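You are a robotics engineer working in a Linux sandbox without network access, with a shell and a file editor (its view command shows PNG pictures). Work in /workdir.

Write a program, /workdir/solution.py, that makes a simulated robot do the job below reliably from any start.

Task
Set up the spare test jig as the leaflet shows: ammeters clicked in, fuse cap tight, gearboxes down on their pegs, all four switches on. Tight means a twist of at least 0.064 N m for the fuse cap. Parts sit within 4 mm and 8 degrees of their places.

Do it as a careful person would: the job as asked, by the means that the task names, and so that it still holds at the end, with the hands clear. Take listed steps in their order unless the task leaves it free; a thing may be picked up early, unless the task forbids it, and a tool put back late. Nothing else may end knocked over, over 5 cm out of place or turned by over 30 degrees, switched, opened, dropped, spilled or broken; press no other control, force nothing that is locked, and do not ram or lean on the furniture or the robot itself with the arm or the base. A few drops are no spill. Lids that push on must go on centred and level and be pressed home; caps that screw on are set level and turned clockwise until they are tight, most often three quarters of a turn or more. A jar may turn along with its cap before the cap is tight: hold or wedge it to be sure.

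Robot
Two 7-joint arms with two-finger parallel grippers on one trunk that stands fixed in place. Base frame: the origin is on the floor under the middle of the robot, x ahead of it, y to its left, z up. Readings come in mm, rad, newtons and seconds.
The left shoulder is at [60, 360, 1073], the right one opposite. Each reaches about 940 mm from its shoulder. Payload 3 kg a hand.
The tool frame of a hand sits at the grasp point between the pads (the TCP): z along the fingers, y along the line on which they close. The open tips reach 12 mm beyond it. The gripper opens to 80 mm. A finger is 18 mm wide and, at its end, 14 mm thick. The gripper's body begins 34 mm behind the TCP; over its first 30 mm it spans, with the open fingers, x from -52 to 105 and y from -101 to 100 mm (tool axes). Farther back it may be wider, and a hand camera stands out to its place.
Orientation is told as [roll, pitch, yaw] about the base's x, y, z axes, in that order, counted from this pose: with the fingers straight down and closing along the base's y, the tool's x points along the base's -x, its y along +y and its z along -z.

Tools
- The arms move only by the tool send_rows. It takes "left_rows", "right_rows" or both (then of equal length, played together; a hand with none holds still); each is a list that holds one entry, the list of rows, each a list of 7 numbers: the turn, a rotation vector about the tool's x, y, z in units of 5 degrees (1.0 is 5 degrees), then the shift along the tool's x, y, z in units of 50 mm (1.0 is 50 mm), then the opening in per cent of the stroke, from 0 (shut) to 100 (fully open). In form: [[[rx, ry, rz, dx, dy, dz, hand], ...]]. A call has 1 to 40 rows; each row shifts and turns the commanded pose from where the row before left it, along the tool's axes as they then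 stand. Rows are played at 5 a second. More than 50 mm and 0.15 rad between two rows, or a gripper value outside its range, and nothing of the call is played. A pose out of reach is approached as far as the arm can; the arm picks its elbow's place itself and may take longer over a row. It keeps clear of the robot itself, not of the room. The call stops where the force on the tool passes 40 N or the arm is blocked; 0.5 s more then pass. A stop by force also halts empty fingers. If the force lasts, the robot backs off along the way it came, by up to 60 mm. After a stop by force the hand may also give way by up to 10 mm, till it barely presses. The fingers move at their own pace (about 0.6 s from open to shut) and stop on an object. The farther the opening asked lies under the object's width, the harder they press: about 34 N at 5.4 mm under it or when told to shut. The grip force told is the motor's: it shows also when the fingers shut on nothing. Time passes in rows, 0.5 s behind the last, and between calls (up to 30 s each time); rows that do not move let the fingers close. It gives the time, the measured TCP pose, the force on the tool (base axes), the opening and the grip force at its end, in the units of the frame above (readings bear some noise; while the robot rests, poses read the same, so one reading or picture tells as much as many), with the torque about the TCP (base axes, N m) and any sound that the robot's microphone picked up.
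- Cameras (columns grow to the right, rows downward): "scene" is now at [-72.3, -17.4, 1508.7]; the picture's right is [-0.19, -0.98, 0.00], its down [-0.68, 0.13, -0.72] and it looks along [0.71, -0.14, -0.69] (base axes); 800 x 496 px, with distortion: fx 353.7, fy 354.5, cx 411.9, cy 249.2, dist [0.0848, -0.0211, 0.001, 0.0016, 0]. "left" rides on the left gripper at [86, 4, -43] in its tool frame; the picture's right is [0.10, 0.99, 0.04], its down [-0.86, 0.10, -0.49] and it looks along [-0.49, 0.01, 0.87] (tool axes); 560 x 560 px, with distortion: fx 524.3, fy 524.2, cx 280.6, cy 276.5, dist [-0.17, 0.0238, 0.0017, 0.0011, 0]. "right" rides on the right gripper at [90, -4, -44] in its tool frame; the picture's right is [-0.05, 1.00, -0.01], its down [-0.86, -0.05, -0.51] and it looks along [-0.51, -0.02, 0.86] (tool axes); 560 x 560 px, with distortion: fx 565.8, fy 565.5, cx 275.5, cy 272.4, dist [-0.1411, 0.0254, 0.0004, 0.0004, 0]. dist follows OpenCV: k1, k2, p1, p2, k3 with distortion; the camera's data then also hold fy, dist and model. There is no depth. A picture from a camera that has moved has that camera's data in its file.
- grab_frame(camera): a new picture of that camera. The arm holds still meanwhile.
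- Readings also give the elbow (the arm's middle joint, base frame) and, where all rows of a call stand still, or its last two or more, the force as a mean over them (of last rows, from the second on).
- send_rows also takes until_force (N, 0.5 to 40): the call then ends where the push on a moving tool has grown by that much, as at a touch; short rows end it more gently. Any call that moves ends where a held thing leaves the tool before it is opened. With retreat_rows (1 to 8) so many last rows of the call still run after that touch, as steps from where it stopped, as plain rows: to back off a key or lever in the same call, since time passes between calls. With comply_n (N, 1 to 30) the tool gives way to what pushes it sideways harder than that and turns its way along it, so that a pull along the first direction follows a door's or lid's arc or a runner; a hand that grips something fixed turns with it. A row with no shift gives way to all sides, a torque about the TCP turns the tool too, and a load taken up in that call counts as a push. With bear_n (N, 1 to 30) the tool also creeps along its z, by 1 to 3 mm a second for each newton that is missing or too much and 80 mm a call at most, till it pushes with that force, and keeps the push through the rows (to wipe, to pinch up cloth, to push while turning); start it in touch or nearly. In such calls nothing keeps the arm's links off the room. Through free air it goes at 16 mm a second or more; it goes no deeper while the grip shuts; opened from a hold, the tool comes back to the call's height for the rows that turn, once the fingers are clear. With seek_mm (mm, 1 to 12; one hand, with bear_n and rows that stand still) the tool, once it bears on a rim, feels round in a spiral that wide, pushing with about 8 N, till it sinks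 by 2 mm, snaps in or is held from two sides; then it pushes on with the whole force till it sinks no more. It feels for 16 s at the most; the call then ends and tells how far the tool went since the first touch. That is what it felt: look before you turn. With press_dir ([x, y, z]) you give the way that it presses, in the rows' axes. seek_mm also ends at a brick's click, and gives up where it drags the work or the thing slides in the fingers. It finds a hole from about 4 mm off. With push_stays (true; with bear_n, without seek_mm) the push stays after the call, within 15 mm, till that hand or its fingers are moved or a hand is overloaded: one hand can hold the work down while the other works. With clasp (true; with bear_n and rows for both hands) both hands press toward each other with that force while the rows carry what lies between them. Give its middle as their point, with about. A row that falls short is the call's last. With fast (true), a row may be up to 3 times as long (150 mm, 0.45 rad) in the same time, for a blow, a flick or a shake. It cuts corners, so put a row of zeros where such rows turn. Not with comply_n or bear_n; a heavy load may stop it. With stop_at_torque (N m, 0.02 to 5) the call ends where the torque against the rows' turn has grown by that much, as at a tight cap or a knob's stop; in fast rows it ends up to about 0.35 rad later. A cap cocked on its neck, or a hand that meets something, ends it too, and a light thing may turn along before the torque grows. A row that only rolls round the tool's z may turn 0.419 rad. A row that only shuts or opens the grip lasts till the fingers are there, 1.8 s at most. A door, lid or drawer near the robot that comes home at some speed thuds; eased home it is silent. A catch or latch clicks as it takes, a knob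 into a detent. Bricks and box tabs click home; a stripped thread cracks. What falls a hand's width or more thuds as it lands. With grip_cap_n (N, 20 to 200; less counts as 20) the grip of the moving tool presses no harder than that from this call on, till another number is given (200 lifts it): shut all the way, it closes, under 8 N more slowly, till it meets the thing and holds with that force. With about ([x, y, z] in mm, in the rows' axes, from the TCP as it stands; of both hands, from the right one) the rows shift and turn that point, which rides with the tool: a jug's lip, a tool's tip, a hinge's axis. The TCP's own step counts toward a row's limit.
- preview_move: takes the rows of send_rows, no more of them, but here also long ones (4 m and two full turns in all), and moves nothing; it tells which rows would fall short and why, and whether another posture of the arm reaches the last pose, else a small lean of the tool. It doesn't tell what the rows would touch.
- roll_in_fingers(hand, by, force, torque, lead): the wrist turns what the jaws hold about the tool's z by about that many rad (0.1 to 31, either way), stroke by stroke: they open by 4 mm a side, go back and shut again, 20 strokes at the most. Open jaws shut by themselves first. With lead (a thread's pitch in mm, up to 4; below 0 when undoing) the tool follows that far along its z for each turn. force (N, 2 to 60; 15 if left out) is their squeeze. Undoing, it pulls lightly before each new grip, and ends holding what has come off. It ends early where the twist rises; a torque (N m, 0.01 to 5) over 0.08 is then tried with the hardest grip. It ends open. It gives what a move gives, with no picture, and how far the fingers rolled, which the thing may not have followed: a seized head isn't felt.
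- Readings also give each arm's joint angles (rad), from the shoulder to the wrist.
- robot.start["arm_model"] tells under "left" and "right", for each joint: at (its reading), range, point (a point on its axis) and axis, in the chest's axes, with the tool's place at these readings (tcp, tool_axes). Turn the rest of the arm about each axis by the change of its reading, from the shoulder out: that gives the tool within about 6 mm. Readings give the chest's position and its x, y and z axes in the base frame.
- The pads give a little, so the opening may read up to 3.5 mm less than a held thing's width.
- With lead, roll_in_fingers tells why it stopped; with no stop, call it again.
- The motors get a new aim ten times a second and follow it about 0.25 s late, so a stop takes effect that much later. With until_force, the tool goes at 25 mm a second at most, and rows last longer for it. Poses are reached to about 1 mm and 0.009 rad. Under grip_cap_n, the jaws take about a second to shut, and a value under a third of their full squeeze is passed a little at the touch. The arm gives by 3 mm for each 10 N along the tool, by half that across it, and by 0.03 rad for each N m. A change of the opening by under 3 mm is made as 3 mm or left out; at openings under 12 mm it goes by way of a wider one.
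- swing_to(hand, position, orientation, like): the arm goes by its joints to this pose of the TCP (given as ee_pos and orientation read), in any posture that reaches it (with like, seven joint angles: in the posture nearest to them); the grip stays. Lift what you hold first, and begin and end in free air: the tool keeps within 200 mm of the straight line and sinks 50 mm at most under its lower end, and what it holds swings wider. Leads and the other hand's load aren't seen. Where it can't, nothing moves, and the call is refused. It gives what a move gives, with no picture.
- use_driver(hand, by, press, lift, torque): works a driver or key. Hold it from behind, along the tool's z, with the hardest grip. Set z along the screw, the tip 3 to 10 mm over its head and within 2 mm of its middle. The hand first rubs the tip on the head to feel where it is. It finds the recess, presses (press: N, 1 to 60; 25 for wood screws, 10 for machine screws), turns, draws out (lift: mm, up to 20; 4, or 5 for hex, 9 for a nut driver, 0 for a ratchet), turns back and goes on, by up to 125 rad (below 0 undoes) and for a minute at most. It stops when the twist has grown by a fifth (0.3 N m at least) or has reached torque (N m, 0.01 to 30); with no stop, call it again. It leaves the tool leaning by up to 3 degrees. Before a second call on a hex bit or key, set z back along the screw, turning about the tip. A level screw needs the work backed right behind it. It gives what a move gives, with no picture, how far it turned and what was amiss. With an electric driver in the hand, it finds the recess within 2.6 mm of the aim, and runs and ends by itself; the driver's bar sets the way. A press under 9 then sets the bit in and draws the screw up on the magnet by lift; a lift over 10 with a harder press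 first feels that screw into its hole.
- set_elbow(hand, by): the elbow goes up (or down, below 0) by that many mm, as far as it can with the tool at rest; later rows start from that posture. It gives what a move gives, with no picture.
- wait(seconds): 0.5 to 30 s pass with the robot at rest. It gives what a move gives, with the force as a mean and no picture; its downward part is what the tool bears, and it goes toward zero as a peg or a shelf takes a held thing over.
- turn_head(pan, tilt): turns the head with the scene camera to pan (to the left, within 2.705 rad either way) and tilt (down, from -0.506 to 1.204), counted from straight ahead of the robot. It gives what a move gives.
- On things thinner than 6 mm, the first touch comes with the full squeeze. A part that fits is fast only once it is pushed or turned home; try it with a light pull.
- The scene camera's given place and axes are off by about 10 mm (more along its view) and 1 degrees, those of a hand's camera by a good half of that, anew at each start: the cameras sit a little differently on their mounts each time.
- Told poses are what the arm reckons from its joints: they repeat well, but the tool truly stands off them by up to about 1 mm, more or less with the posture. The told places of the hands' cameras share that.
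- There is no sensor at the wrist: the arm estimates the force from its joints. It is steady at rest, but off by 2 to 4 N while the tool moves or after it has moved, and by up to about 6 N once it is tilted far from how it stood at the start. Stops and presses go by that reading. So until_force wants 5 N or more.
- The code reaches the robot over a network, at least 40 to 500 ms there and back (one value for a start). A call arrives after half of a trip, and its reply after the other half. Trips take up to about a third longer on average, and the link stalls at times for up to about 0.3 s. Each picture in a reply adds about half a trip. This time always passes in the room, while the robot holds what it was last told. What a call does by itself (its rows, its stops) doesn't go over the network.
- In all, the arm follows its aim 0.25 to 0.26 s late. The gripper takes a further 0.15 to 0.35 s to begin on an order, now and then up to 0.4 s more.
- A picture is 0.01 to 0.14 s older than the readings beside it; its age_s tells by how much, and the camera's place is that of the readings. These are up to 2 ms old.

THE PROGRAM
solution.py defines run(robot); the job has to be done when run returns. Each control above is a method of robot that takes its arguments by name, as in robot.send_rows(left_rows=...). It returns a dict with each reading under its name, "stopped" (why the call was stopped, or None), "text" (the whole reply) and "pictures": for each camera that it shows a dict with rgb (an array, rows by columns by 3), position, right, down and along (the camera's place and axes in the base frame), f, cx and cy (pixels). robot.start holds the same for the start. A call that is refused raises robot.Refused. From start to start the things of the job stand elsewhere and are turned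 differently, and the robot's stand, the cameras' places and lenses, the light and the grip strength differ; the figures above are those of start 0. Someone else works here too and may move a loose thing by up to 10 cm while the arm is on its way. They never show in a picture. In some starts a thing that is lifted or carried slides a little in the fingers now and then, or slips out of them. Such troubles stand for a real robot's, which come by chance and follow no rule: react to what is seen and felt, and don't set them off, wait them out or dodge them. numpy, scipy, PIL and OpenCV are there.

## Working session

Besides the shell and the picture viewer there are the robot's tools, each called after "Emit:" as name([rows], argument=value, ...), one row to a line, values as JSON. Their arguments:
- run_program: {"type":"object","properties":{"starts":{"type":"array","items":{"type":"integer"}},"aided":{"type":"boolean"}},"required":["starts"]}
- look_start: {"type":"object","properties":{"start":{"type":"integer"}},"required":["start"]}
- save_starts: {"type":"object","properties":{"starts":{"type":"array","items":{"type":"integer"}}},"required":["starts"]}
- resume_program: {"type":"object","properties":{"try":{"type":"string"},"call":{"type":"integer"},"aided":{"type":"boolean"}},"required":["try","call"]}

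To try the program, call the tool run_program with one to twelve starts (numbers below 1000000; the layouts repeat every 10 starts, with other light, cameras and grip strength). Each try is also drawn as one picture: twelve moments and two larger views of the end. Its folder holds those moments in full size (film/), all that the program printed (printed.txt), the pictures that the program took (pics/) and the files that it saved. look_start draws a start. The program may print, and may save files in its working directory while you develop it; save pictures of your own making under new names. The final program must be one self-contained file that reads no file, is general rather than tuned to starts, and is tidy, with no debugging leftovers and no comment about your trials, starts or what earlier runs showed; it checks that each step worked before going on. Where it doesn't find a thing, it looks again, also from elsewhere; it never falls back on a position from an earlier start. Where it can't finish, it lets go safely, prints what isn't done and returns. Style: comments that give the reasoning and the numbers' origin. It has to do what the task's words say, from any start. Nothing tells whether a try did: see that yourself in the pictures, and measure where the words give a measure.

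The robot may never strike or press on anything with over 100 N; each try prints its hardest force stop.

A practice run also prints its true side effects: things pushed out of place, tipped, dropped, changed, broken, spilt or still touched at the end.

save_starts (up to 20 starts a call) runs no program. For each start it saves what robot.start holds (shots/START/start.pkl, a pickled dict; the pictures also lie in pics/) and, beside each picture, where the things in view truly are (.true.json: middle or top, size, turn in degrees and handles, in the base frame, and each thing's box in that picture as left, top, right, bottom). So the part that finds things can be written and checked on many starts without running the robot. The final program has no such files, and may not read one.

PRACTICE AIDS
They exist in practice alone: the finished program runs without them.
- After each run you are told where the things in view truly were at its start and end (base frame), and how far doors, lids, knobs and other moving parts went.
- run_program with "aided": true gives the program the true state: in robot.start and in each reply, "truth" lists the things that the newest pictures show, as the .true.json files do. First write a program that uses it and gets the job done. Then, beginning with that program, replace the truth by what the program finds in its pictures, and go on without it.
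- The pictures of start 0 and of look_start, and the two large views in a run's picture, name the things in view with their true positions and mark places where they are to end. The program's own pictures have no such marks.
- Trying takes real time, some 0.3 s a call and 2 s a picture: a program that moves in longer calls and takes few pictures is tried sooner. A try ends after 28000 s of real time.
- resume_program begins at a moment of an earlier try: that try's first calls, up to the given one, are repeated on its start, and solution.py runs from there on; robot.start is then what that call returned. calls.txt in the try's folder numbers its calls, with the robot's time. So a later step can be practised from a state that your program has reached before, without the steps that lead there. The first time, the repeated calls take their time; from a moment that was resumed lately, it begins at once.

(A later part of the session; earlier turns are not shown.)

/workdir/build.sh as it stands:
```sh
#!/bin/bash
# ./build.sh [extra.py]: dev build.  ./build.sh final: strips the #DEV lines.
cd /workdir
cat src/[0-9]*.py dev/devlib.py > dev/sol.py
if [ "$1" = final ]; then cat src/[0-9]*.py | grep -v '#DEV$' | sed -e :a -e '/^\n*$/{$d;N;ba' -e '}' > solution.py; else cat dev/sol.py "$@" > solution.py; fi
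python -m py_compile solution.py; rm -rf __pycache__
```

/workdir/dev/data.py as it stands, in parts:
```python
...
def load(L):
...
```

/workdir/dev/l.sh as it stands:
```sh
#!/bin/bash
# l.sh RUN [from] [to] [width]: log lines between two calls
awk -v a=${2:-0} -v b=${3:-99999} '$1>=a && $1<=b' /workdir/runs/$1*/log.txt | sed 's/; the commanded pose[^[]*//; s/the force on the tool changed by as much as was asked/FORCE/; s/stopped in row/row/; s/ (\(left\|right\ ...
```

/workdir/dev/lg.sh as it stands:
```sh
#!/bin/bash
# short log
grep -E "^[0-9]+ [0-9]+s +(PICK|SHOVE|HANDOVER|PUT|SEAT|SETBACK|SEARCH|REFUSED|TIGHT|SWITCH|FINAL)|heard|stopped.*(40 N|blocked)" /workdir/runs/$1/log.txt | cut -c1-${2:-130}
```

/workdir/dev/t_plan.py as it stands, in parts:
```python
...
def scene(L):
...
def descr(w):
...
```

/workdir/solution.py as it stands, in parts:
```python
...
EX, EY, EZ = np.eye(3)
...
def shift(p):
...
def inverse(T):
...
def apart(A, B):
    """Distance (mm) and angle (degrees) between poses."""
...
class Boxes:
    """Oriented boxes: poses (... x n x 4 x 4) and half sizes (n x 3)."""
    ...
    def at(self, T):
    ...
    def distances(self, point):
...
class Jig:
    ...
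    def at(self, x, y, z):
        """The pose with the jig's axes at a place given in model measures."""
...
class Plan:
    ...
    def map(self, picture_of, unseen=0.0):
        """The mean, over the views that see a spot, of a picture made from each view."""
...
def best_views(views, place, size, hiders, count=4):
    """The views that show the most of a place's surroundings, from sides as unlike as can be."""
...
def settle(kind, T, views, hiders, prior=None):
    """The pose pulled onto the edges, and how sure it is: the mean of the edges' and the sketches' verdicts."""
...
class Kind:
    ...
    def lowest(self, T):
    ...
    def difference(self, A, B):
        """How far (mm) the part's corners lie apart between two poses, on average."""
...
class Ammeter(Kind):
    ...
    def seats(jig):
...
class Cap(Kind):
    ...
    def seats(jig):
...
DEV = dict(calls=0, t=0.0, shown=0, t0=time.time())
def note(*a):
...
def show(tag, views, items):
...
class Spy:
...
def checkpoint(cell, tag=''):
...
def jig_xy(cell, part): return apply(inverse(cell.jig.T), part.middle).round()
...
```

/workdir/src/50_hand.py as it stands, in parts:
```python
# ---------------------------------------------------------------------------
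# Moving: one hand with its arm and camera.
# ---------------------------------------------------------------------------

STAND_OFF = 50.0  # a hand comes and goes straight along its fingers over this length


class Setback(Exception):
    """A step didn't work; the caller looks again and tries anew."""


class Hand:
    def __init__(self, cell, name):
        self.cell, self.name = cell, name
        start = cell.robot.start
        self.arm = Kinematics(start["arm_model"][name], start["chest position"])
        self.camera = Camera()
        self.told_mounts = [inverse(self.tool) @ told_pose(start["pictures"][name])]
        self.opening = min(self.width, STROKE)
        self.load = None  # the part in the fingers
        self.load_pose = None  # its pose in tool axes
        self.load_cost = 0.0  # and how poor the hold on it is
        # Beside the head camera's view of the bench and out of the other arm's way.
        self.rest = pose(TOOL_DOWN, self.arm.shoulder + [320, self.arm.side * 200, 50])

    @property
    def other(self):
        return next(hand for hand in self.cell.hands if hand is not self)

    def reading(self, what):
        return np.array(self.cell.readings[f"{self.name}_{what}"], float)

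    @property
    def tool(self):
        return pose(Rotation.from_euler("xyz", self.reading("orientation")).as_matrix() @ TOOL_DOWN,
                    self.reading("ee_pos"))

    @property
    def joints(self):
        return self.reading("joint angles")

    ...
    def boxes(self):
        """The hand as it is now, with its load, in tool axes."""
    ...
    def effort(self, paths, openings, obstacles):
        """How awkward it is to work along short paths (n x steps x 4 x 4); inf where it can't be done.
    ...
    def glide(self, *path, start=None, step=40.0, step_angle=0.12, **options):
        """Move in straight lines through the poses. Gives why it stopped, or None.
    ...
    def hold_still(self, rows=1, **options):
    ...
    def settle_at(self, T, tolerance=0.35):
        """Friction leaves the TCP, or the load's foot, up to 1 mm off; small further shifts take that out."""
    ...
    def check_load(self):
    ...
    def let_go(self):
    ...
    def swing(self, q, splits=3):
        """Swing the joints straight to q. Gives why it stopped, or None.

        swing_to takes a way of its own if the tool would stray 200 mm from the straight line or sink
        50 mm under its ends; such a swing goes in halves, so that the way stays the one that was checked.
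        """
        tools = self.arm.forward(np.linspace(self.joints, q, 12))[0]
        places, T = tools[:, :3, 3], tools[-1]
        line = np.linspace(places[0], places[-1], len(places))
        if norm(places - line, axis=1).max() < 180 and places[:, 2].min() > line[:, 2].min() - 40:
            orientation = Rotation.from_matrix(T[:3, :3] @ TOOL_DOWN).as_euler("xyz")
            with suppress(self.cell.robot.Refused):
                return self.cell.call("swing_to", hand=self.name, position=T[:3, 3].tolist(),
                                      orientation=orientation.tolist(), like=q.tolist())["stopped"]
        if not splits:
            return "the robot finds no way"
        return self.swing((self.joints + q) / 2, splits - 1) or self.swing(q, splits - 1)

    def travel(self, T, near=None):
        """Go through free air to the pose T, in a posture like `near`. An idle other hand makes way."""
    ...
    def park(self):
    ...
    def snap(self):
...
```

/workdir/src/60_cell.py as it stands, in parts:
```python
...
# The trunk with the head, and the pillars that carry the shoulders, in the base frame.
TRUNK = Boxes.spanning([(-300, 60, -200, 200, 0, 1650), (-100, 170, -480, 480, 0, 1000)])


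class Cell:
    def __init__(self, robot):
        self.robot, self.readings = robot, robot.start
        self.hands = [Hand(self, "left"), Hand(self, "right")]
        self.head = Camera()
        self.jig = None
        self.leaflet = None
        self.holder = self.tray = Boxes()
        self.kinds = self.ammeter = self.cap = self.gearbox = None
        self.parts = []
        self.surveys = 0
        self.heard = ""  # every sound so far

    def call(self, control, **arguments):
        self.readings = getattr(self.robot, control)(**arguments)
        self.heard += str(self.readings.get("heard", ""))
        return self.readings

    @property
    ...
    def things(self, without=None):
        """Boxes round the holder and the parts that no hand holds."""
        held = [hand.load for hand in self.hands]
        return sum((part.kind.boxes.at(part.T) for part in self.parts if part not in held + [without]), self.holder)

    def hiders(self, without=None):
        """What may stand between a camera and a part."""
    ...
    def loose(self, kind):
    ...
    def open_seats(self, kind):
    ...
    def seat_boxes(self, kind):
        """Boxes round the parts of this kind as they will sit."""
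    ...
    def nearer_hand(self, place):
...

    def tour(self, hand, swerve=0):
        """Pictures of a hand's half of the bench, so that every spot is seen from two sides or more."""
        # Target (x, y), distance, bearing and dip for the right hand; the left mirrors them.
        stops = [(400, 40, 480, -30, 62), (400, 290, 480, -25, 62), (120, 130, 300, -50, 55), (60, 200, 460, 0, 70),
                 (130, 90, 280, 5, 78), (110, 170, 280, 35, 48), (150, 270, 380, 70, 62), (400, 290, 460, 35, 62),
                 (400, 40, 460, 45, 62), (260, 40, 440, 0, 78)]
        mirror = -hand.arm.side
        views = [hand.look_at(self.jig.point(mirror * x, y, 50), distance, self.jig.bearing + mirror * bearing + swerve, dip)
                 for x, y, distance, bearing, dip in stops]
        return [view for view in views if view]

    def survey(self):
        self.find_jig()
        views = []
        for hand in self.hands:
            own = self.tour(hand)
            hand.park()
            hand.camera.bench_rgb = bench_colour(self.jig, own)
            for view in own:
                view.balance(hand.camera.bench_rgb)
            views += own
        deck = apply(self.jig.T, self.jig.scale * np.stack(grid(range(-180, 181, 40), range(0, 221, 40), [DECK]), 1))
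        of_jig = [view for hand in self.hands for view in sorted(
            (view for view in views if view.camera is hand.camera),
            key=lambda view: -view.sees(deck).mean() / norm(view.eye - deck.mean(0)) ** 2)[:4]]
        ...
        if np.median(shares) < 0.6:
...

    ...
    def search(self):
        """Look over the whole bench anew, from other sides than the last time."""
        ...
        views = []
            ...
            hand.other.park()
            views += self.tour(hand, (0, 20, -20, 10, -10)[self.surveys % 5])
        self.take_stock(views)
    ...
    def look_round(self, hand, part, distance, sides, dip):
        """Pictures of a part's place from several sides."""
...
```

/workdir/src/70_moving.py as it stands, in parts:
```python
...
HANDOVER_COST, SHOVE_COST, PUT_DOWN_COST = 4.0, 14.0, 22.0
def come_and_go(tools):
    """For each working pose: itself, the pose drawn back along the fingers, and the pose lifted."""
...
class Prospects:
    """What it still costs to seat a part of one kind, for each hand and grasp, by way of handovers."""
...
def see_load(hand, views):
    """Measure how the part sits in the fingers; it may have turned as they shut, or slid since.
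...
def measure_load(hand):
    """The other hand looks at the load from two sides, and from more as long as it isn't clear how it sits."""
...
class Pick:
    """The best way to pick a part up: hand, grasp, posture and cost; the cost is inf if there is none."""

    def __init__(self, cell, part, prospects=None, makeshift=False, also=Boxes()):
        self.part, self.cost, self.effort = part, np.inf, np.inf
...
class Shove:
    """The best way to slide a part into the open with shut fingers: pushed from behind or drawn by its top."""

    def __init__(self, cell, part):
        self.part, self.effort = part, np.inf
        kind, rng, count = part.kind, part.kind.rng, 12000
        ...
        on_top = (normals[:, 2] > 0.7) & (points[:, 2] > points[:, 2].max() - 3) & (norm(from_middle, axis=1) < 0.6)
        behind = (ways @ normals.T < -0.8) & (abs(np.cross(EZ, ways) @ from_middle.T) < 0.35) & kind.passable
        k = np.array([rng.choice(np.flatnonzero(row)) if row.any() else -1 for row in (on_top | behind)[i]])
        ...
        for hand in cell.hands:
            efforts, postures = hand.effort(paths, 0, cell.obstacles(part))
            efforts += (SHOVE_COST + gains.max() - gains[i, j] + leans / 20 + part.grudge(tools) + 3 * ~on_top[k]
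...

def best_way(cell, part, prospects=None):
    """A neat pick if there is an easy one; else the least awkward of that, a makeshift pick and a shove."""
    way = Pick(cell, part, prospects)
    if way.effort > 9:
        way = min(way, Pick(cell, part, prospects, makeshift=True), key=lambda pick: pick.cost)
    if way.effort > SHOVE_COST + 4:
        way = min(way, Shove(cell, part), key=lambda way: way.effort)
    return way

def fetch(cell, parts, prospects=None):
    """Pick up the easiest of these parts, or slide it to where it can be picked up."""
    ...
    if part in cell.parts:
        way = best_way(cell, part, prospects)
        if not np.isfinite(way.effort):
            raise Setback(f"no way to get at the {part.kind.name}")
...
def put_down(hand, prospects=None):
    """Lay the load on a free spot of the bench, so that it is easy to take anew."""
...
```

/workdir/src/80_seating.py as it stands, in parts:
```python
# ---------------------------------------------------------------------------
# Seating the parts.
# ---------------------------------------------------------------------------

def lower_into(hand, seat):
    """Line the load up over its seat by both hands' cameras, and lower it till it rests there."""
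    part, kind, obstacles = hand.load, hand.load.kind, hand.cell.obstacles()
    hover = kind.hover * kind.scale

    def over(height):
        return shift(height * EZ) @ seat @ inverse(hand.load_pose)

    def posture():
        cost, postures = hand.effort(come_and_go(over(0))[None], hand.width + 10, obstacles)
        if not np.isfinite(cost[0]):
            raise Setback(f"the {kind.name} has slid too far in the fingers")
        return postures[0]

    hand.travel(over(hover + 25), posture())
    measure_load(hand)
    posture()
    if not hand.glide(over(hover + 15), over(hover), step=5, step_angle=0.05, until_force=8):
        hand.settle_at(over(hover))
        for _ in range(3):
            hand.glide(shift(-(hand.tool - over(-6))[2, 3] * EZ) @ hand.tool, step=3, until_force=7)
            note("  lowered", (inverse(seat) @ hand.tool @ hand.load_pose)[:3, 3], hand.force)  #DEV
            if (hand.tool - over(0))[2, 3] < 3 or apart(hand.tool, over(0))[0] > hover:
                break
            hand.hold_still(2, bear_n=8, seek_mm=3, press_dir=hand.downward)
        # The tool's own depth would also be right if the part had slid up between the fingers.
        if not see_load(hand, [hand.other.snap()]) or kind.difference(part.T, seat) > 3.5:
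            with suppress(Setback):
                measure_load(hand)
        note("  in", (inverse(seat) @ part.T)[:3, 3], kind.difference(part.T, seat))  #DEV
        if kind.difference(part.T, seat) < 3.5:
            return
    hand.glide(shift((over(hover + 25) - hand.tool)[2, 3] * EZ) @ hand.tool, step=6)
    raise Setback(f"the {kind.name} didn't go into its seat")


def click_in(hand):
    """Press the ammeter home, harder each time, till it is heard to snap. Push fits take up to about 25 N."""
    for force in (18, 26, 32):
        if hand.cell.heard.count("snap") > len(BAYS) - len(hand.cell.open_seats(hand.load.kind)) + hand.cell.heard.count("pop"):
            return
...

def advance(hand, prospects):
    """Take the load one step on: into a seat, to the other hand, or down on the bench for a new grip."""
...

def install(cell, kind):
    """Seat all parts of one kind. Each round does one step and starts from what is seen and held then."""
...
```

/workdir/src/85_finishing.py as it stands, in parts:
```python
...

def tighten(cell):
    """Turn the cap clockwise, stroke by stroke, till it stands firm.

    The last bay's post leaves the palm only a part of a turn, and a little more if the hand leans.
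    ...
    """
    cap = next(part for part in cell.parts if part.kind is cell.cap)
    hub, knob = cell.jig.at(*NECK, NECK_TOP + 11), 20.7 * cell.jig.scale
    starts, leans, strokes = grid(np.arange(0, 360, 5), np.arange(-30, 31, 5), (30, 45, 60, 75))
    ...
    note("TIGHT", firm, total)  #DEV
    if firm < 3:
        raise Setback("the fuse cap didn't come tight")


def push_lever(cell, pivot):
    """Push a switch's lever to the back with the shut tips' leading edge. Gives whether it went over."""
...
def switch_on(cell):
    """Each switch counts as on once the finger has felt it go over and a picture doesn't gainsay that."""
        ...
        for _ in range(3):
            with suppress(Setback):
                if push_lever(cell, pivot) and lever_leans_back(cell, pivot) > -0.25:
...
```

```bash
cd /workdir && python - <<'EOF'
import re
p='src/80_seating.py'; s=open(p).read()
a=s.index('def lower_into'); b=s.index('def advance')
new='''def lower_into(hand, seat):
    """Line the load up over its seat by both hands' cameras and lower it. Gives whether it is seen to be in."""
    part, kind, obstacles = hand.load, hand.load.kind, hand.cell.obstacles()
    hover = kind.hover * kind.scale

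    def over(height):
        return shift(height * EZ) @ seat @ inverse(hand.load_pose)

    def posture():
        cost, postures = hand.effort(come_and_go(over(0))[None], hand.width + 10, obstacles)
        if not np.isfinite(cost[0]):
            raise Setback(f"the {kind.name} has slid too far in the fingers")
        return postures[0]

    hand.travel(over(hover + 25), posture())
    measure_load(hand)
    posture()
    if hand.glide(over(hover + 15), over(hover), step=5, step_angle=0.05, until_force=8):
        return False
    hand.settle_at(over(hover))
    for _ in range(3):
        hand.glide(shift(-(hand.tool - over(-6))[2, 3] * EZ) @ hand.tool, step=3, until_force=7)
        note("  lowered", (inverse(seat) @ hand.tool @ hand.load_pose)[:3, 3], hand.force)  #DEV
        if (hand.tool - over(0))[2, 3] < 3 or apart(hand.tool, over(0))[0] > hover:
            break
        hand.hold_still(2, bear_n=8, seek_mm=3, press_dir=hand.downward)
    # The tool's own depth would also be right if the part had slid up between the fingers.
    if not see_load(hand, [hand.other.snap()]) or kind.difference(part.T, seat) > SEAT_TOLERANCE:
        with suppress(Setback):
            measure_load(hand)
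    hand.check_load()
    note("  in", (inverse(seat) @ part.T)[:3, 3], kind.difference(part.T, seat))  #DEV
    return hand.load is part and kind.difference(part.T, seat) < SEAT_TOLERANCE


def click_in(hand):
    """Press the ammeter home, harder each time, till it is heard to snap. Push fits take up to about 25 N."""
    for force in (18, 26, 32):
        if not hand.cell.clicked:
            hand.glide(shift(-25 * EZ) @ hand.tool, step=1.5, until_force=force)
            note("  pressed", force, hand.tool[2, 3], hand.force)  #DEV


def check_seat(cell, part, views):
    """A part that neither these views nor closer ones show in its seat counts as loose again."""
    kind = part.kind

    def shown_by(views):
        T, sure = settle(kind, part.T, views, cell.hiders(part)) if views else (part.T, 0)
        note("  SEATED", kind.name, part.seat, len(views), sure, (inverse(part.T) @ T)[:3, 3], kind.difference(T, part.T))  #DEV
        show("seat", views, [(kind.shape, T)])  #DEV
        return sure > kind.sure_enough - 0.1 and kind.difference(T, part.T) < SEAT_TOLERANCE

    if not shown_by(views):
        hand = cell.nearer_hand(part.middle)
        hand.other.park()
        if not shown_by(cell.look_round(hand, part, 200 + 1.8 * kind.size, (-35, 0, 35), 50)):
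            part.seat = None


def seat_load(hand, number, spin):
    cell, part, kind = hand.cell, hand.load, hand.load.kind
    seat = kind.seats(cell.jig)[number] @ kind.spins[spin]
    note("SEAT", kind.name, number, hand.name, (seat @ inverse(hand.load_pose))[:3, 2])  #DEV
    cell.heard = ""
    seated = lower_into(hand, seat)
    if kind is cell.ammeter:
        if seated:
            click_in(hand)
        seated = cell.clicked
    if not seated:
        height = (seat @ inverse(hand.load_pose) - hand.tool)[2, 3] + kind.hover * kind.scale + 25
        hand.glide(shift(height * EZ) @ hand.tool, step=6)
        raise Setback(f"the {kind.name} didn't go into its seat")
    hand.let_go()
    part.T, part.handlings = seat, 0
    if kind is not cell.ammeter or cell.clicked:
        part.seat = number
        check_seat(cell, part, [hand.snap(), hand.other.snap()])


'''
s=s[:a]+new+s[b:]
a=s.index('def install')
s=s[:a]+'''def walled_in(cell, kind):
    """The loose parts that could hardly be got at any more once all of this kind are seated."""
    walls = cell.seat_boxes(kind)
    close = [part for other in cell.kinds for part in cell.loose(other)
             if not cell.holds(part) and part.tries < 6 and walls.distances(part.middle).min() < 150]
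    later = [best_way(cell, part, also=walls).effort for part in close]
    return [part for part, effort in zip(close, later) if effort > 12 and effort > best_way(cell, part).effort + 5]


def install(cell, kind):
    """Seat all parts of one kind. Each round does one step and starts from what is seen and held then."""
    setbacks, last_survey = 0, cell.surveys + 4
    for _ in range(30 + 15 * len(cell.open_seats(kind))):
        if not cell.open_seats(kind) or cell.surveys > last_survey:
            break
        checkpoint(cell)  #DEV
        try:
            hand, urgent = cell.carrier, walled_in(cell, kind)
            if hand and hand.load.kind is kind and not urgent:
                advance(hand, Prospects(cell, kind))
            elif hand:
                put_down(hand, Prospects(cell, hand.load.kind))
            elif cell.loose(kind) and setbacks < 4:
                fetch(cell, urgent or cell.loose(kind))
            else:
                cell.search()
            setbacks = 0
        except Setback as setback:
            print(f"Trying again: {setback}.")
            note("SETBACK", setback)  #DEV
            setbacks += 1
    if cell.open_seats(kind):
        raise Setback(f"no way was found to seat every {kind.name}")

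'''
s=s.replace('''# Seating the parts.
# ---------------------------------------------------------------------------

''','''# Seating the parts.
# ---------------------------------------------------------------------------

SEAT_TOLERANCE = 3.5  # the task allows 4 mm; the pictures measure to about half a millimetre


''')
open(p,'w').write(s)

p='src/60_cell.py'; s=open(p).read()
s=s.replace('''        self.heard = ""  # every sound so far

    def call(self, control, **arguments):
        self.readings = getattr(self.robot, control)(**arguments)
        self.heard += str(self.readings.get("heard", ""))
        return self.readings
''','''        self.heard = ""  # the sounds since a part was last brought to its seat

    def call(self, control, **arguments):
        try:
            self.readings = getattr(self.robot, control)(**arguments)
        except self.robot.Refused as refusal:
            raise Setback(f"the robot refused a move ({refusal})") from refusal
        self.heard += str(self.readings.get("heard", ""))
        return self.readings

    @property
    def clicked(self):
        """An ammeter snaps as it goes home and pops as it comes out."""
        return self.heard.rfind("snap") > self.heard.rfind("pop")

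    def holds(self, part):
        return any(hand.load is part for hand in self.hands)
''')
s=s.replace('''        held = [hand.load for hand in self.hands]
        return sum((part.kind.boxes.at(part.T) for part in self.parts if part not in held + [without]), self.holder)
''','''        lying = [part for part in self.parts if part is not without and not self.holds(part)]
        return sum((part.kind.boxes.at(part.T) for part in lying), self.holder)
''')
open(p,'w').write(s)

p='src/50_hand.py'; s=open(p).read()
s=s.replace("with suppress(self.cell.robot.Refused):","with suppress(Setback):")
open(p,'w').write(s)

p='src/70_moving.py'; s=open(p).read()
s=s.replace('''    def __init__(self, cell, part):
        self.part, self.effort = part, np.inf''','''    def __init__(self, cell, part, also=Boxes()):
        self.part, self.effort = part, np.inf''')
s=s.replace("hand.effort(paths, 0, cell.obstacles(part))","hand.effort(paths, 0, cell.obstacles(part) + also)")
s=s.replace('''        behind = (ways @ normals.T < -0.8)''','''        on_top &= kind.lowest(part.T) < cell.jig.bench + 2.5  # pressed onto holder or tray, it would take them along
        behind = (ways @ normals.T < -0.8)''')
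s=s.replace('''def best_way(cell, part, prospects=None):''','''def best_way(cell, part, prospects=None, also=Boxes()):''')
s=s.replace('''    way = Pick(cell, part, prospects)
    if way.effort > 9:
        way = min(way, Pick(cell, part, prospects, makeshift=True), key=lambda pick: pick.cost)
    if way.effort > SHOVE_COST + 4:
        way = min(way, Shove(cell, part), key=lambda way: way.effort)''','''    way = Pick(cell, part, prospects, also)
    if way.effort > 9:
        way = min(way, Pick(cell, part, prospects, also, makeshift=True), key=lambda pick: pick.cost)
    if way.effort > SHOVE_COST + 4:
        way = min(way, Shove(cell, part, also), key=lambda way: way.effort)''')
s=s.replace("def __init__(self, cell, part, prospects=None, makeshift=False, also=Boxes()):","def __init__(self, cell, part, prospects=None, also=Boxes(), makeshift=False):")
s=s.replace("def fetch(cell, parts, prospects=None):","def fetch(cell, parts):")
s=s.replace("        way = best_way(cell, part, prospects)\n        if not np.isfinite(way.effort):","        way = best_way(cell, part, Prospects(cell, part.kind))\n        if not np.isfinite(way.effort):")
open(p,'w').write(s)

p='src/85_finishing.py'; s=open(p).read()
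s=s.replace('''def push_lever(''','''def fit_cap(cell):
    """The cap counts as fitted once it has been felt to come tight and is then seen upright in its neck."""
    for _ in range(4):
        install(cell, cell.cap)
        cap, tight = next(part for part in cell.parts if part.kind is cell.cap), False
        with suppress(Setback):
            tight = tighten(cell, cap)
        check_seat(cell, cap, [])
        if tight and cap.seat is not None:
            return
    raise Setback("the fuse cap didn't come tight")


def push_lever(''')
s=s.replace('''def tighten(cell):
    """Turn the cap clockwise, stroke by stroke, till it stands firm.
''','''def tighten(cell, cap):
    """Turn the cap clockwise, stroke by stroke. Gives whether it came to stand firm.
''')
s=s.replace('''    cap = next(part for part in cell.parts if part.kind is cell.cap)
    hub,''','''    hub,''')
s=s.replace('''    if firm < 3:
        raise Setback("the fuse cap didn't come tight")

''','''    return firm >= 3

''',1)
s=s.rstrip('\n')+'\n\n'
open(p,'w').write(s)

open('src/90_main.py','w').write('''
# ---------------------------------------------------------------------------
# The job.
# ---------------------------------------------------------------------------

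def look_over(cell):
    """Survey the bench; where that fails, twice more from other sides."""
    for swerve in (0, 20):
        with suppress(Setback):
            return cell.survey(swerve)
    return cell.survey(-20)


def check_over(cell):
    """Before the power goes on, every part is looked at once more, and set right if it has been disturbed."""
    views = []
    for hand in cell.hands:
        hand.other.park()
        views += cell.tour(hand, JIG_STOPS)
    for part in cell.parts:
        check_seat(cell, part, best_views(views, part.middle, 0.7 * part.kind.size, cell.hiders(part)))
    install(cell, cell.ammeter)
    if cell.open_seats(cell.cap):
        fit_cap(cell)
    install(cell, cell.gearbox)


def stand_back(cell):
    """Put down whatever is still held, and take both hands away from the bench."""
    for _ in range(4):
        for hand in cell.hands:
            with suppress(Setback):
                if hand.load:
                    put_down(hand)
                hand.park()


def run(robot):
    cell = Cell(robot)
    steps = [("finding the jig and its parts", lambda: look_over(cell)),
             ("clicking the ammeters in", lambda: install(cell, cell.ammeter)),
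             ("screwing the fuse cap tight", lambda: fit_cap(cell)),
             ("setting the gearboxes on their pegs", lambda: install(cell, cell.gearbox)),
             ("checking the parts over", lambda: check_over(cell)),
             ("switching on", lambda: switch_on(cell))]
    try:
        while steps:
            steps[0][1]()
            steps.pop(0)
    except Setback as setback:
        print(f"Giving up: {setback}. Not done: {', '.join(name for name, _ in steps)}.")
    finally:
        stand_back(cell)
''')

p='src/60_cell.py'; s=open(p).read()
s=s.replace('''    def tour(self, hand, swerve=0):
        """Pictures of a hand's half of the bench, so that every spot is seen from two sides or more."""
        # Target (x, y), distance, bearing and dip for the right hand; the left mirrors them.
        stops = [(400, 40, 480, -30, 62), (400, 290, 480, -25, 62), (120, 130, 300, -50, 55), (60, 200, 460, 0, 70),
                 (130, 90, 280, 5, 78), (110, 170, 280, 35, 48), (150, 270, 380, 70, 62), (400, 290, 460, 35, 62),
                 (400, 40, 460, 45, 62), (260, 40, 440, 0, 78)]
''','''    def tour(self, hand, stops, swerve=0):
''')
s=s.replace('''(-100, 170, -480, 480, 0, 1000)])
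''','''(-100, 170, -480, 480, 0, 1000)])
# Where the right hand looks, so that every spot of its half of the bench is seen from two sides or more:
# target (x, y in jig axes), distance, bearing and dip. The left hand mirrors them.
JIG_STOPS = [(120, 130, 300, -50, 55), (60, 200, 460, 0, 70), (130, 90, 280, 5, 78), (110, 170, 280, 35, 48)]
BENCH_STOPS = [(400, 40, 480, -30, 62), (400, 290, 480, -25, 62), *JIG_STOPS, (150, 270, 380, 70, 62),
               (400, 290, 460, 35, 62), (400, 40, 460, 45, 62), (260, 40, 440, 0, 78)]
''')
s=s.replace("    def survey(self):","    def survey(self, swerve):")
s=s.replace("own = self.tour(hand)","own = self.tour(hand, BENCH_STOPS, swerve)")
s=s.replace("views += self.tour(hand, (0, 20","views += self.tour(hand, BENCH_STOPS, (0, 20")
open(p,'w').write(s)
EOF
cat > dev/full.py <<'EOF'

_run = run
def run(robot):
    import builtins
    builtins_print = builtins.print
    globals()['print'] = lambda *a: note('PRINT', *a)
    try: _run(Spy(robot))
    except Exception:
        note('CRASH', traceback.format_exc()); builtins_print(traceback.format_exc()[-600:])
    lines = open('log.txt').read().split('\n')
    builtins_print('calls', DEV['calls'], 'sim', round(DEV['t']), 'real', round(time.time() - DEV['t0']), 'setbacks', sum('SETBACK' in l for l in lines), 'searches', sum(' SEARCH' in l for l in lines), [l for l in lines if 'Giving up' in l])
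EOF
./build.sh dev/full.py && python -m pyflakes solution.py 2>/dev/null | head; cd dev && cat > t_wall.py <<'EOF'
from t_plan import *
for L in map(int,sys.argv[1:]):
    cell=scene(L); t=time.time()
    for kind in (cell.ammeter,cell.cap,cell.gearbox):
        w=walled_in(cell,kind)
        print('L',L,kind.name,[(p.kind.name,jig_xy(cell,p),descr(best_way(cell,p)),descr(best_way(cell,p,also=cell.seat_boxes(kind)))) for p in w],round(time.time()-t))
        for p in w:
            if p.kind is not kind: cell.parts.remove(p)
        for i,p in enumerate(cell.loose(kind)): p.T=kind.seats(cell.jig)[i]; p.seat=i
EOF
./par.sh t_wall.py
```

```text
L 0 ammeter [] 22
L 0 fuse cap [] 22
L 0 gearbox [] 39
L 1 ammeter [('gearbox', array([-165.,  280.,   39.]), 'pick left 23.0 (9.9) lean 26 w28 o41 skew 25', 'NONE')] 13
L 1 fuse cap [] 27
L 1 gearbox [] 39
L 2 ammeter [] 1
L 2 fuse cap [] 12
L 2 gearbox [] 12
L 3 ammeter [('ammeter', array([172., 283.,  17.]), 'pick right 21.0 (8.8) lean 11 w62 o72 skew 7', 'NONE'), ('ammeter', array([ 92., 300.,  26.]), 'shove right 34.0 [ -2. -10.   0.] top=True lean 43', 'NONE')] 19
L 3 fuse cap [] 19
L 3 gearbox [] 21
L 4 ammeter [] 4
L 4 fuse cap [] 4
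L 4 gearbox [('gearbox', array([-228.,   64.,   48.]), 'pick left 9.1 (6.2) lean 25 w30 o41 skew 17', 'shove left 21.8 [ -2. -10.   0.] top=False lean 31')] 27
L 5 ammeter [('gearbox', array([-199.,  260.,   36.]), 'pick right 9.7 (0.3) lean 19 w25 o35 skew 0', 'NONE')] 14
L 5 fuse cap [] 14
L 5 gearbox [] 14
L 6 ammeter [] 0
L 6 fuse cap [] 0
L 6 gearbox [] 8
L 7 ammeter [] 2
L 7 fuse cap [] 2
L 7 gearbox [] 7
L 8 ammeter [] 2
L 8 fuse cap [] 2
L 8 gearbox [('gearbox', array([-240.,  246.,   43.]), 'pick left 16.7 (7.9) lean 20 w31 o42 skew 4', 'pick left 22.7 (13.6) lean 37 w31 o55 skew 34')] 11
L 9 ammeter [] 12
L 9 fuse cap [] 12
L 9 gearbox [] 26
```

Emit:
run_program(starts=[105,108])

```text
start 105: the program ran to its end; ended at 1207 s after 676 calls; force stops 0; side effects: none; picture: runs/026_start105/film.png
truly, at the start (base frame, mm): yellow gearbox middle [694.0, 229.0, 784.0], turned 8.0 degrees; yellow gearbox middle [640.0, 66.0, 784.0], turned 29.0 degrees; yellow gearbox middle [888.0, -63.0, 784.0], turned 115.0 degrees; yellow gearbox middle [844.0, 248.0, 784.0], turned 56.0 degrees; plug-in ammeter middle [832.0, -568.0, 764.0], turned -120.0 degrees; plug-in ammeter middle [762.0, -717.0, 764.0], turned 148.0 degrees; plug-in ammeter middle [814.0, -664.0, 764.0], turned 172.0 degrees; plug-in ammeter middle [655.0, -681.0, 768.0], turned 90.0 degrees; fuse cap middle [501.0, -585.0, 757.0], turned 7.0 degrees; spare jig first switch middle [620.0, -52.0, 807.0], turned to -0.0 degrees (shut 0.0, open 32.0); spare jig second switch middle [600.0, -142.0, 807.0], turned to -0.0 degrees (shut 0.0, open 32.0); spare jig third switch middle [579.0, -233.0, 807.0], turned to -0.0 degrees (shut 0.0, open 32.0)
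truly, at the end (base frame, mm): yellow gearbox middle [713.0, -86.0, 850.0], turned -103.0 degrees; yellow gearbox middle [651.0, -359.0, 850.0], turned -102.0 degrees; yellow gearbox middle [672.0, -268.0, 850.0], turned -102.0 degrees; yellow gearbox middle [693.0, -177.0, 850.0], turned -104.0 degrees; plug-in ammeter middle [765.0, -287.0, 827.0], turned -103.0 degrees; plug-in ammeter middle [786.0, -196.0, 827.0], turned -103.0 degrees; plug-in ammeter middle [806.0, -105.0, 827.0], turned -103.0 degrees; plug-in ammeter middle [744.0, -378.0, 827.0], turned -103.0 degrees; fuse cap middle [552.0, -412.0, 811.0], turned -167.0 degrees; spare jig fourth switch middle [565.0, -325.0, 807.0], turned to 32.0 degrees (shut 0.0, open 32.0)
truly, parts that move: spare jig first switch turns from 0 (shut) to 32 (open) degrees: -0 at the start, -0 to 32 on the way, 32 at the end; spare jig second switch turns from 0 (shut) to 32 (open) degrees: -0 at the start, -0 to 32 on the way, 32 at the end; spare jig third switch turns from 0 (shut) to 32 (open) degrees: -0 at the start, -0 to 32 on the way, 32 at the end; spare jig fourth switch turns from 0 (shut) to 32 (open) degrees: -0 at the start, -0 to 32 on the way, 32 at the end
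calls 674 sim 1207 real 1045 setbacks 0 searches 0 []

start 108: the program ran to its end; ended at 790 s after 379 calls; force stops 0; side effects: none; picture: runs/026_start108/film.png
truly, at the start (base frame, mm): yellow gearbox middle [790.0, 478.0, 786.0], turned -85.0 degrees; yellow gearbox middle [700.0, 333.0, 786.0], turned 105.0 degrees; yellow gearbox middle [922.0, 461.0, 786.0], turned 18.0 degrees; yellow gearbox middle [940.0, 250.0, 786.0], turned -101.0 degrees; plug-in ammeter middle [678.0, -466.0, 759.0], turned 76.0 degrees; plug-in ammeter middle [664.0, -316.0, 777.0], turned -173.0 degrees; plug-in ammeter middle [791.0, -399.0, 765.0], turned 129.0 degrees; plug-in ammeter middle [876.0, -295.0, 763.0], turned 121.0 degrees; fuse cap middle [626.0, -444.0, 764.0], turned -115.0 degrees; spare jig fourth switch middle [616.0, -81.0, 813.0], turned to -0.0 degrees (shut 0.0, open 32.0); spare jig second switch middle [660.0, 131.0, 813.0], turned to -0.0 degrees (shut 0.0, open 32.0); spare jig first switch middle [682.0, 237.0, 813.0], turned to -0.0 degrees (shut 0.0, open 32.0); spare jig third switch middle [638.0, 25.0, 813.0], turned to -0.0 degrees (shut 0.0, open 32.0); meter holder middle [705.0, -338.0, 760.0], turned -103.0 degrees
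truly, at the end (base frame, mm): yellow gearbox middle [790.0, 478.0, 786.0], turned -85.0 degrees; yellow gearbox middle [700.0, 333.0, 786.0], turned 105.0 degrees; yellow gearbox middle [922.0, 461.0, 786.0], turned 18.0 degrees; yellow gearbox middle [940.0, 250.0, 786.0], turned -101.0 degrees; plug-in ammeter middle [899.0, 179.0, 836.0], turned -102.0 degrees; plug-in ammeter middle [833.0, -139.0, 836.0], turned -102.0 degrees; plug-in ammeter middle [877.0, 73.0, 836.0], turned -102.0 degrees; plug-in ammeter middle [855.0, -33.0, 836.0], turned -101.0 degrees; fuse cap middle [825.0, -521.0, 764.0], turned -164.0 degrees
truly, parts that move: spare jig fourth switch turns from 0 (shut) to 32 (open) degrees: -0 at the start, -0 to -0 on the way, -0 at the end; spare jig second switch turns from 0 (shut) to 32 (open) degrees: -0 at the start, -0 to -0 on the way, -0 at the end; spare jig first switch turns from 0 (shut) to 32 (open) degrees: -0 at the start, -0 to -0 on the way, -0 at the end; spare jig third switch turns from 0 (shut) to 32 (open) degrees: -0 at the start, -0 to -0 on the way, -0 at the end
calls 372 sim 790 real 885 setbacks 36 searches 0 ['366 746s PRINT Giving up: no way was found to seat every fuse cap. Not done: screwing the fuse cap tight, setting the gearboxes on their pegs, checking the parts over, switching on.']
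```

```bash
cd /workdir; dev/lg.sh 026_start108 150 | head -60; echo; dev/l.sh 026_start105 | grep -E "stroke|TIGHT|SEATED|SWITCH|lever"
```

```text
49 94s PICK ammeter [371. 92. 34.] right 10.7 2.7 [[ 0. 0. -1. ] [-0.17 0.98 0. ] [24.92 -6.5 31.54]] 63.1 73.1
56 106s HANDOVER to left [[ 1. 0. 0. ] [ 0. -0.87 0.5 ] [ 0. -0.54 11.92]] 69.4
67 126s HANDOVER to right [[ 1. 0. 0. ] [ 0. 0.34 -0.94] [ 0. -0.54 49.85]] 69.4
68 132s REFUSED swing_to it found no way there; nothing moved
80 154s SEAT ammeter 3 right [ 0.34 -0.07 -0.94]
95 185s     > send_rows ['until_force'] stopped in row 11 (right hand): the force on the tool changed by as much as was asked; the commanded pose now 
99 188s   SEATED ammeter 3 2 0.665 [ 0.69 -1.52 0.32] 1.388
105 203s PICK ammeter [515. 135. 15.] right 10.8 4.3 [[ 1. 0. 0. ] [ 0. -0.94 -0.34] [ 0. 13. 11.92]] 69.4 79.4
112 215s HANDOVER to left [[ 1. 0. 0. ] [ 0. 0.5 -0.87] [ 0. -0.54 49.85]] 69.4
125 237s SEAT ammeter 0 left [ 0.49 -0.1 -0.87]
125 237s REFUSED swing_to it found no way there; nothing moved
126 245s REFUSED swing_to it found no way there; nothing moved
142 274s     > send_rows ['until_force'] stopped in row 15 (left hand): the force on the tool changed by as much as was asked; the commanded pose now 
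146 277s   SEATED ammeter 0 2 0.593 [-1.13 1.08 -1.24] 2.0
151 291s PICK ammeter [426. 232. 22.] right 9.9 3.1 [[ 1. 0. 0. ] [ 0. -0.94 0.34] [ 0. 5.42 11.92]] 69.4 79.4
158 302s HANDOVER to left [[ 1. 0. 0. ] [ 0. 0.5 -0.87] [ 0. -0.54 49.85]] 69.4
170 323s SEAT ammeter 1 left [ 0.49 -0.1 -0.86]
170 323s REFUSED swing_to it found no way there; nothing moved
171 331s REFUSED swing_to it found no way there; nothing moved
192 366s     > send_rows ['until_force'] stopped in row 10 (left hand): the force on the tool changed by as much as was asked; the commanded pose now 
196 368s   SEATED ammeter 1 2 0.637 [-1.06 0.62 0.24] 1.241
201 382s PICK ammeter [307. 295. 19.] right 15.3 5.4 [[ 1. 0. 0. ] [ 0. -0.87 0.5 ] [ 0. 13. 11.92]] 69.4 79.4
211 396s HANDOVER to left [[ 1. 0. 0. ] [ 0. 0.5 -0.87] [ 0. -6.5 49.85]] 69.4
226 421s SEAT ammeter 2 left [ 0.49 -0.1 -0.86]
226 421s REFUSED swing_to it found no way there; nothing moved
228 429s REFUSED swing_to it found no way there; nothing moved
255 476s     > send_rows ['until_force'] stopped in row 11 (left hand): the force on the tool changed by as much as was asked; the commanded pose now 
259 479s   SEATED ammeter 2 2 0.633 [-0.69 0.53 -0.61] 1.063
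265 494s PICK fuse cap [503. 79. 20.] right 19.5 4.1 [[ 0.17 0.98 -0. ] [ 0. -0. 1. ] [ 0. 0. 2.17]] 22.4 32.4
272 509s SETBACK no place to put the fuse cap down
272 509s SETBACK no place to put the fuse cap down
272 509s SETBACK no place to put the fuse cap down
272 509s PUT DOWN [495.69 214.38 19.38] [ 0.54 -0.1 -0.83] 93.4 10.8
281 541s PICK fuse cap [514. 219. 20.] right 20.6 5.2 [[-0.34 0.94 0. ] [-0. -0. 1. ] [ 0. 0. 2.17]] 22.4 32.4
289 557s SETBACK no place to put the fuse cap down
289 557s SETBACK no place to put the fuse cap down
289 557s PUT DOWN [522.58 228.12 18.06] [-0.22 -0.07 -0.97] 118.5 33.8
308 602s PICK fuse cap [525. 225. 20.] right 20.5 5.1 [[-0.98 -0.17 0. ] [ 0. -0. 1. ] [ 0. 0. 2.17]] 22.4 32.4
318 618s SETBACK no place to put the fuse cap down
318 618s SETBACK no place to put the fuse cap down
318 618s PUT DOWN [509.67 216.84 19.27] [-0.14 0.43 -0.89] 92.0 18.9
327 651s PICK fuse cap [506. 236. 20.] right 21.7 6.3 [[ 0.98 0.17 -0. ] [ 0. -0. 1. ] [ 0. 0. 2.17]] 22.4 32.4
337 667s SETBACK no place to put the fuse cap down
337 667s SETBACK no place to put the fuse cap down
337 667s SETBACK no place to put the fuse cap down
337 667s SETBACK no place to put the fuse cap down
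337 667s SETBACK no place to put the fuse cap down
337 667s SETBACK no place to put the fuse cap down
337 667s SETBACK no place to put the fuse cap down
337 667s SETBACK no place to put the fuse cap down
337 667s SETBACK no place to put the fuse cap down
337 667s SETBACK no place to put the fuse cap down
337 667s SETBACK no place to put the fuse cap down
337 667s SETBACK no place to put the fuse cap down
337 667s SETBACK no place to put the fuse cap down
337 667s SETBACK no place to put the fuse cap down
337 667s PUT DOWN [512.5 150.05 19.45] [ 0.09 -0.53 -0.85] 101.9 19.2
356 730s PICK fuse cap [498. 159. 20.] right 20.5 5.1 [[ 0.87 0.5 0. ] [-0. 0. 1. ] [ 0. 0. 2.17]] 22.4 32.4
366 746s SETBACK no place to put the fuse cap down
366 746s SETBACK no place to put the fuse cap down

134 264s   SEATED ammeter 3 2 0.816 [0.4 1.84 0.31] 1.702
192 358s   SEATED ammeter 2 2 0.710 [-0.24 1. -0.1 ] 1.035
255 458s   SEATED ammeter 1 2 0.759 [-0.56 0.58 0.31] 0.824
320 567s   SEATED ammeter 0 2 0.806 [-0.18 0.49 -0.16] 0.605
359 636s   SEATED fuse cap 0 2 0.764 [-1.37 -1.21 1.38] 2.3
371 660s   stroke 18.1 16.0 True [-0.2 -0.7 2. ]
375 668s   stroke 18.1 59.9 True [ 0.2 -0.9 1.7]
379 678s   stroke 18.1 59.8 False [ 4.8 -4.3 0.6]
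383 688s   stroke 18.1 32.6 True [-1.3 0.4 0.3]
387 696s   stroke 18.1 59.7 False [ 2. -1.4 -1.4]
391 705s   stroke 18.1 59.7 False [ 4.1 -2.9 0.8]
395 714s   stroke 18.1 60.0 False [ 3.7 -1.3 0.6]
399 723s   stroke 18.1 59.8 False [ 5.2 -2. 3. ]
403 732s   stroke 18.1 59.9 True [-0.2 -1.5 -0.1]
407 742s   stroke 18.1 59.9 False [ 3. -1. 1.8]
411 753s   stroke 18.1 59.8 False [ 3.7 -1.4 0.7]
415 761s   stroke 18.1 59.9 False [ 4.4 -1.5 0.5]
419 770s   stroke 18.1 60.0 False [ 3.3 -2.1 0.7]
423 778s   stroke 18.1 11.3 True [-1.7 1.9 0.5]
427 784s   stroke 18.1 38.9 True [-2.1 0.5 0.9]
431 790s   stroke 18.1 2.9 True [-0.6 0.1 0.2]
435 795s   stroke 18.1 8.4 True [-0.4 1.3 2.6]
439 800s   stroke 18.1 6.9 True [-0.6 1.4 2. ]
442 804s TIGHT 3 806.2
442 804s   SEATED fuse cap 0 0 0 [0. 0. 0.] 0.000
449 813s   SEATED fuse cap 0 3 0.811 [-0.95 0.06 -1.04] 1.407
481 870s   SEATED gearbox 3 2 0.712 [ 0.18 0.14 -0.19] 0.610
513 919s   SEATED gearbox 0 2 0.627 [ 0.7 -0.69 -0.28] 0.843
576 1025s   SEATED gearbox 1 2 0.600 [ 0.64 -0.34 -0.71] 1.766
608 1076s   SEATED gearbox 2 2 0.562 [ 0.84 -1.12 -0.52] 1.331
627 1107s   SEATED gearbox 0 4 0.770 [ 0.01 -0.36 0.17] 0.443
627 1107s   SEATED gearbox 1 4 0.716 [0.49 0.01 0.31] 1.631
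627 1107s   SEATED gearbox 2 4 0.725 [-0.09 -0.39 -0.07] 0.685
627 1107s   SEATED gearbox 3 4 0.764 [-0.36 0.1 -0.07] 0.737
627 1107s   SEATED ammeter 3 4 0.793 [0.26 0.45 0.43] 0.668
627 1107s   SEATED ammeter 2 4 0.788 [-0.15 0.24 0.37] 0.462
627 1107s   SEATED ammeter 1 4 0.778 [0.08 0.3 0.15] 0.360
627 1107s   SEATED ammeter 0 4 0.792 [ 0.08 0.37 -0. ] 0.337
627 1107s   SEATED fuse cap 0 2 0.785 [-0.08 -1.07 -1.39] 2.9
635 1124s SWITCH 12 1.828
638 1129s   lever 0.947 0.345
645 1147s SWITCH 12 1.840
650 1156s   lever 0.962 0.325
658 1174s SWITCH 12 2.2
664 1186s   lever 0.794 0.219
670 1199s SWITCH 12 2.4
673 1204s   lever 0.373 0.216
```

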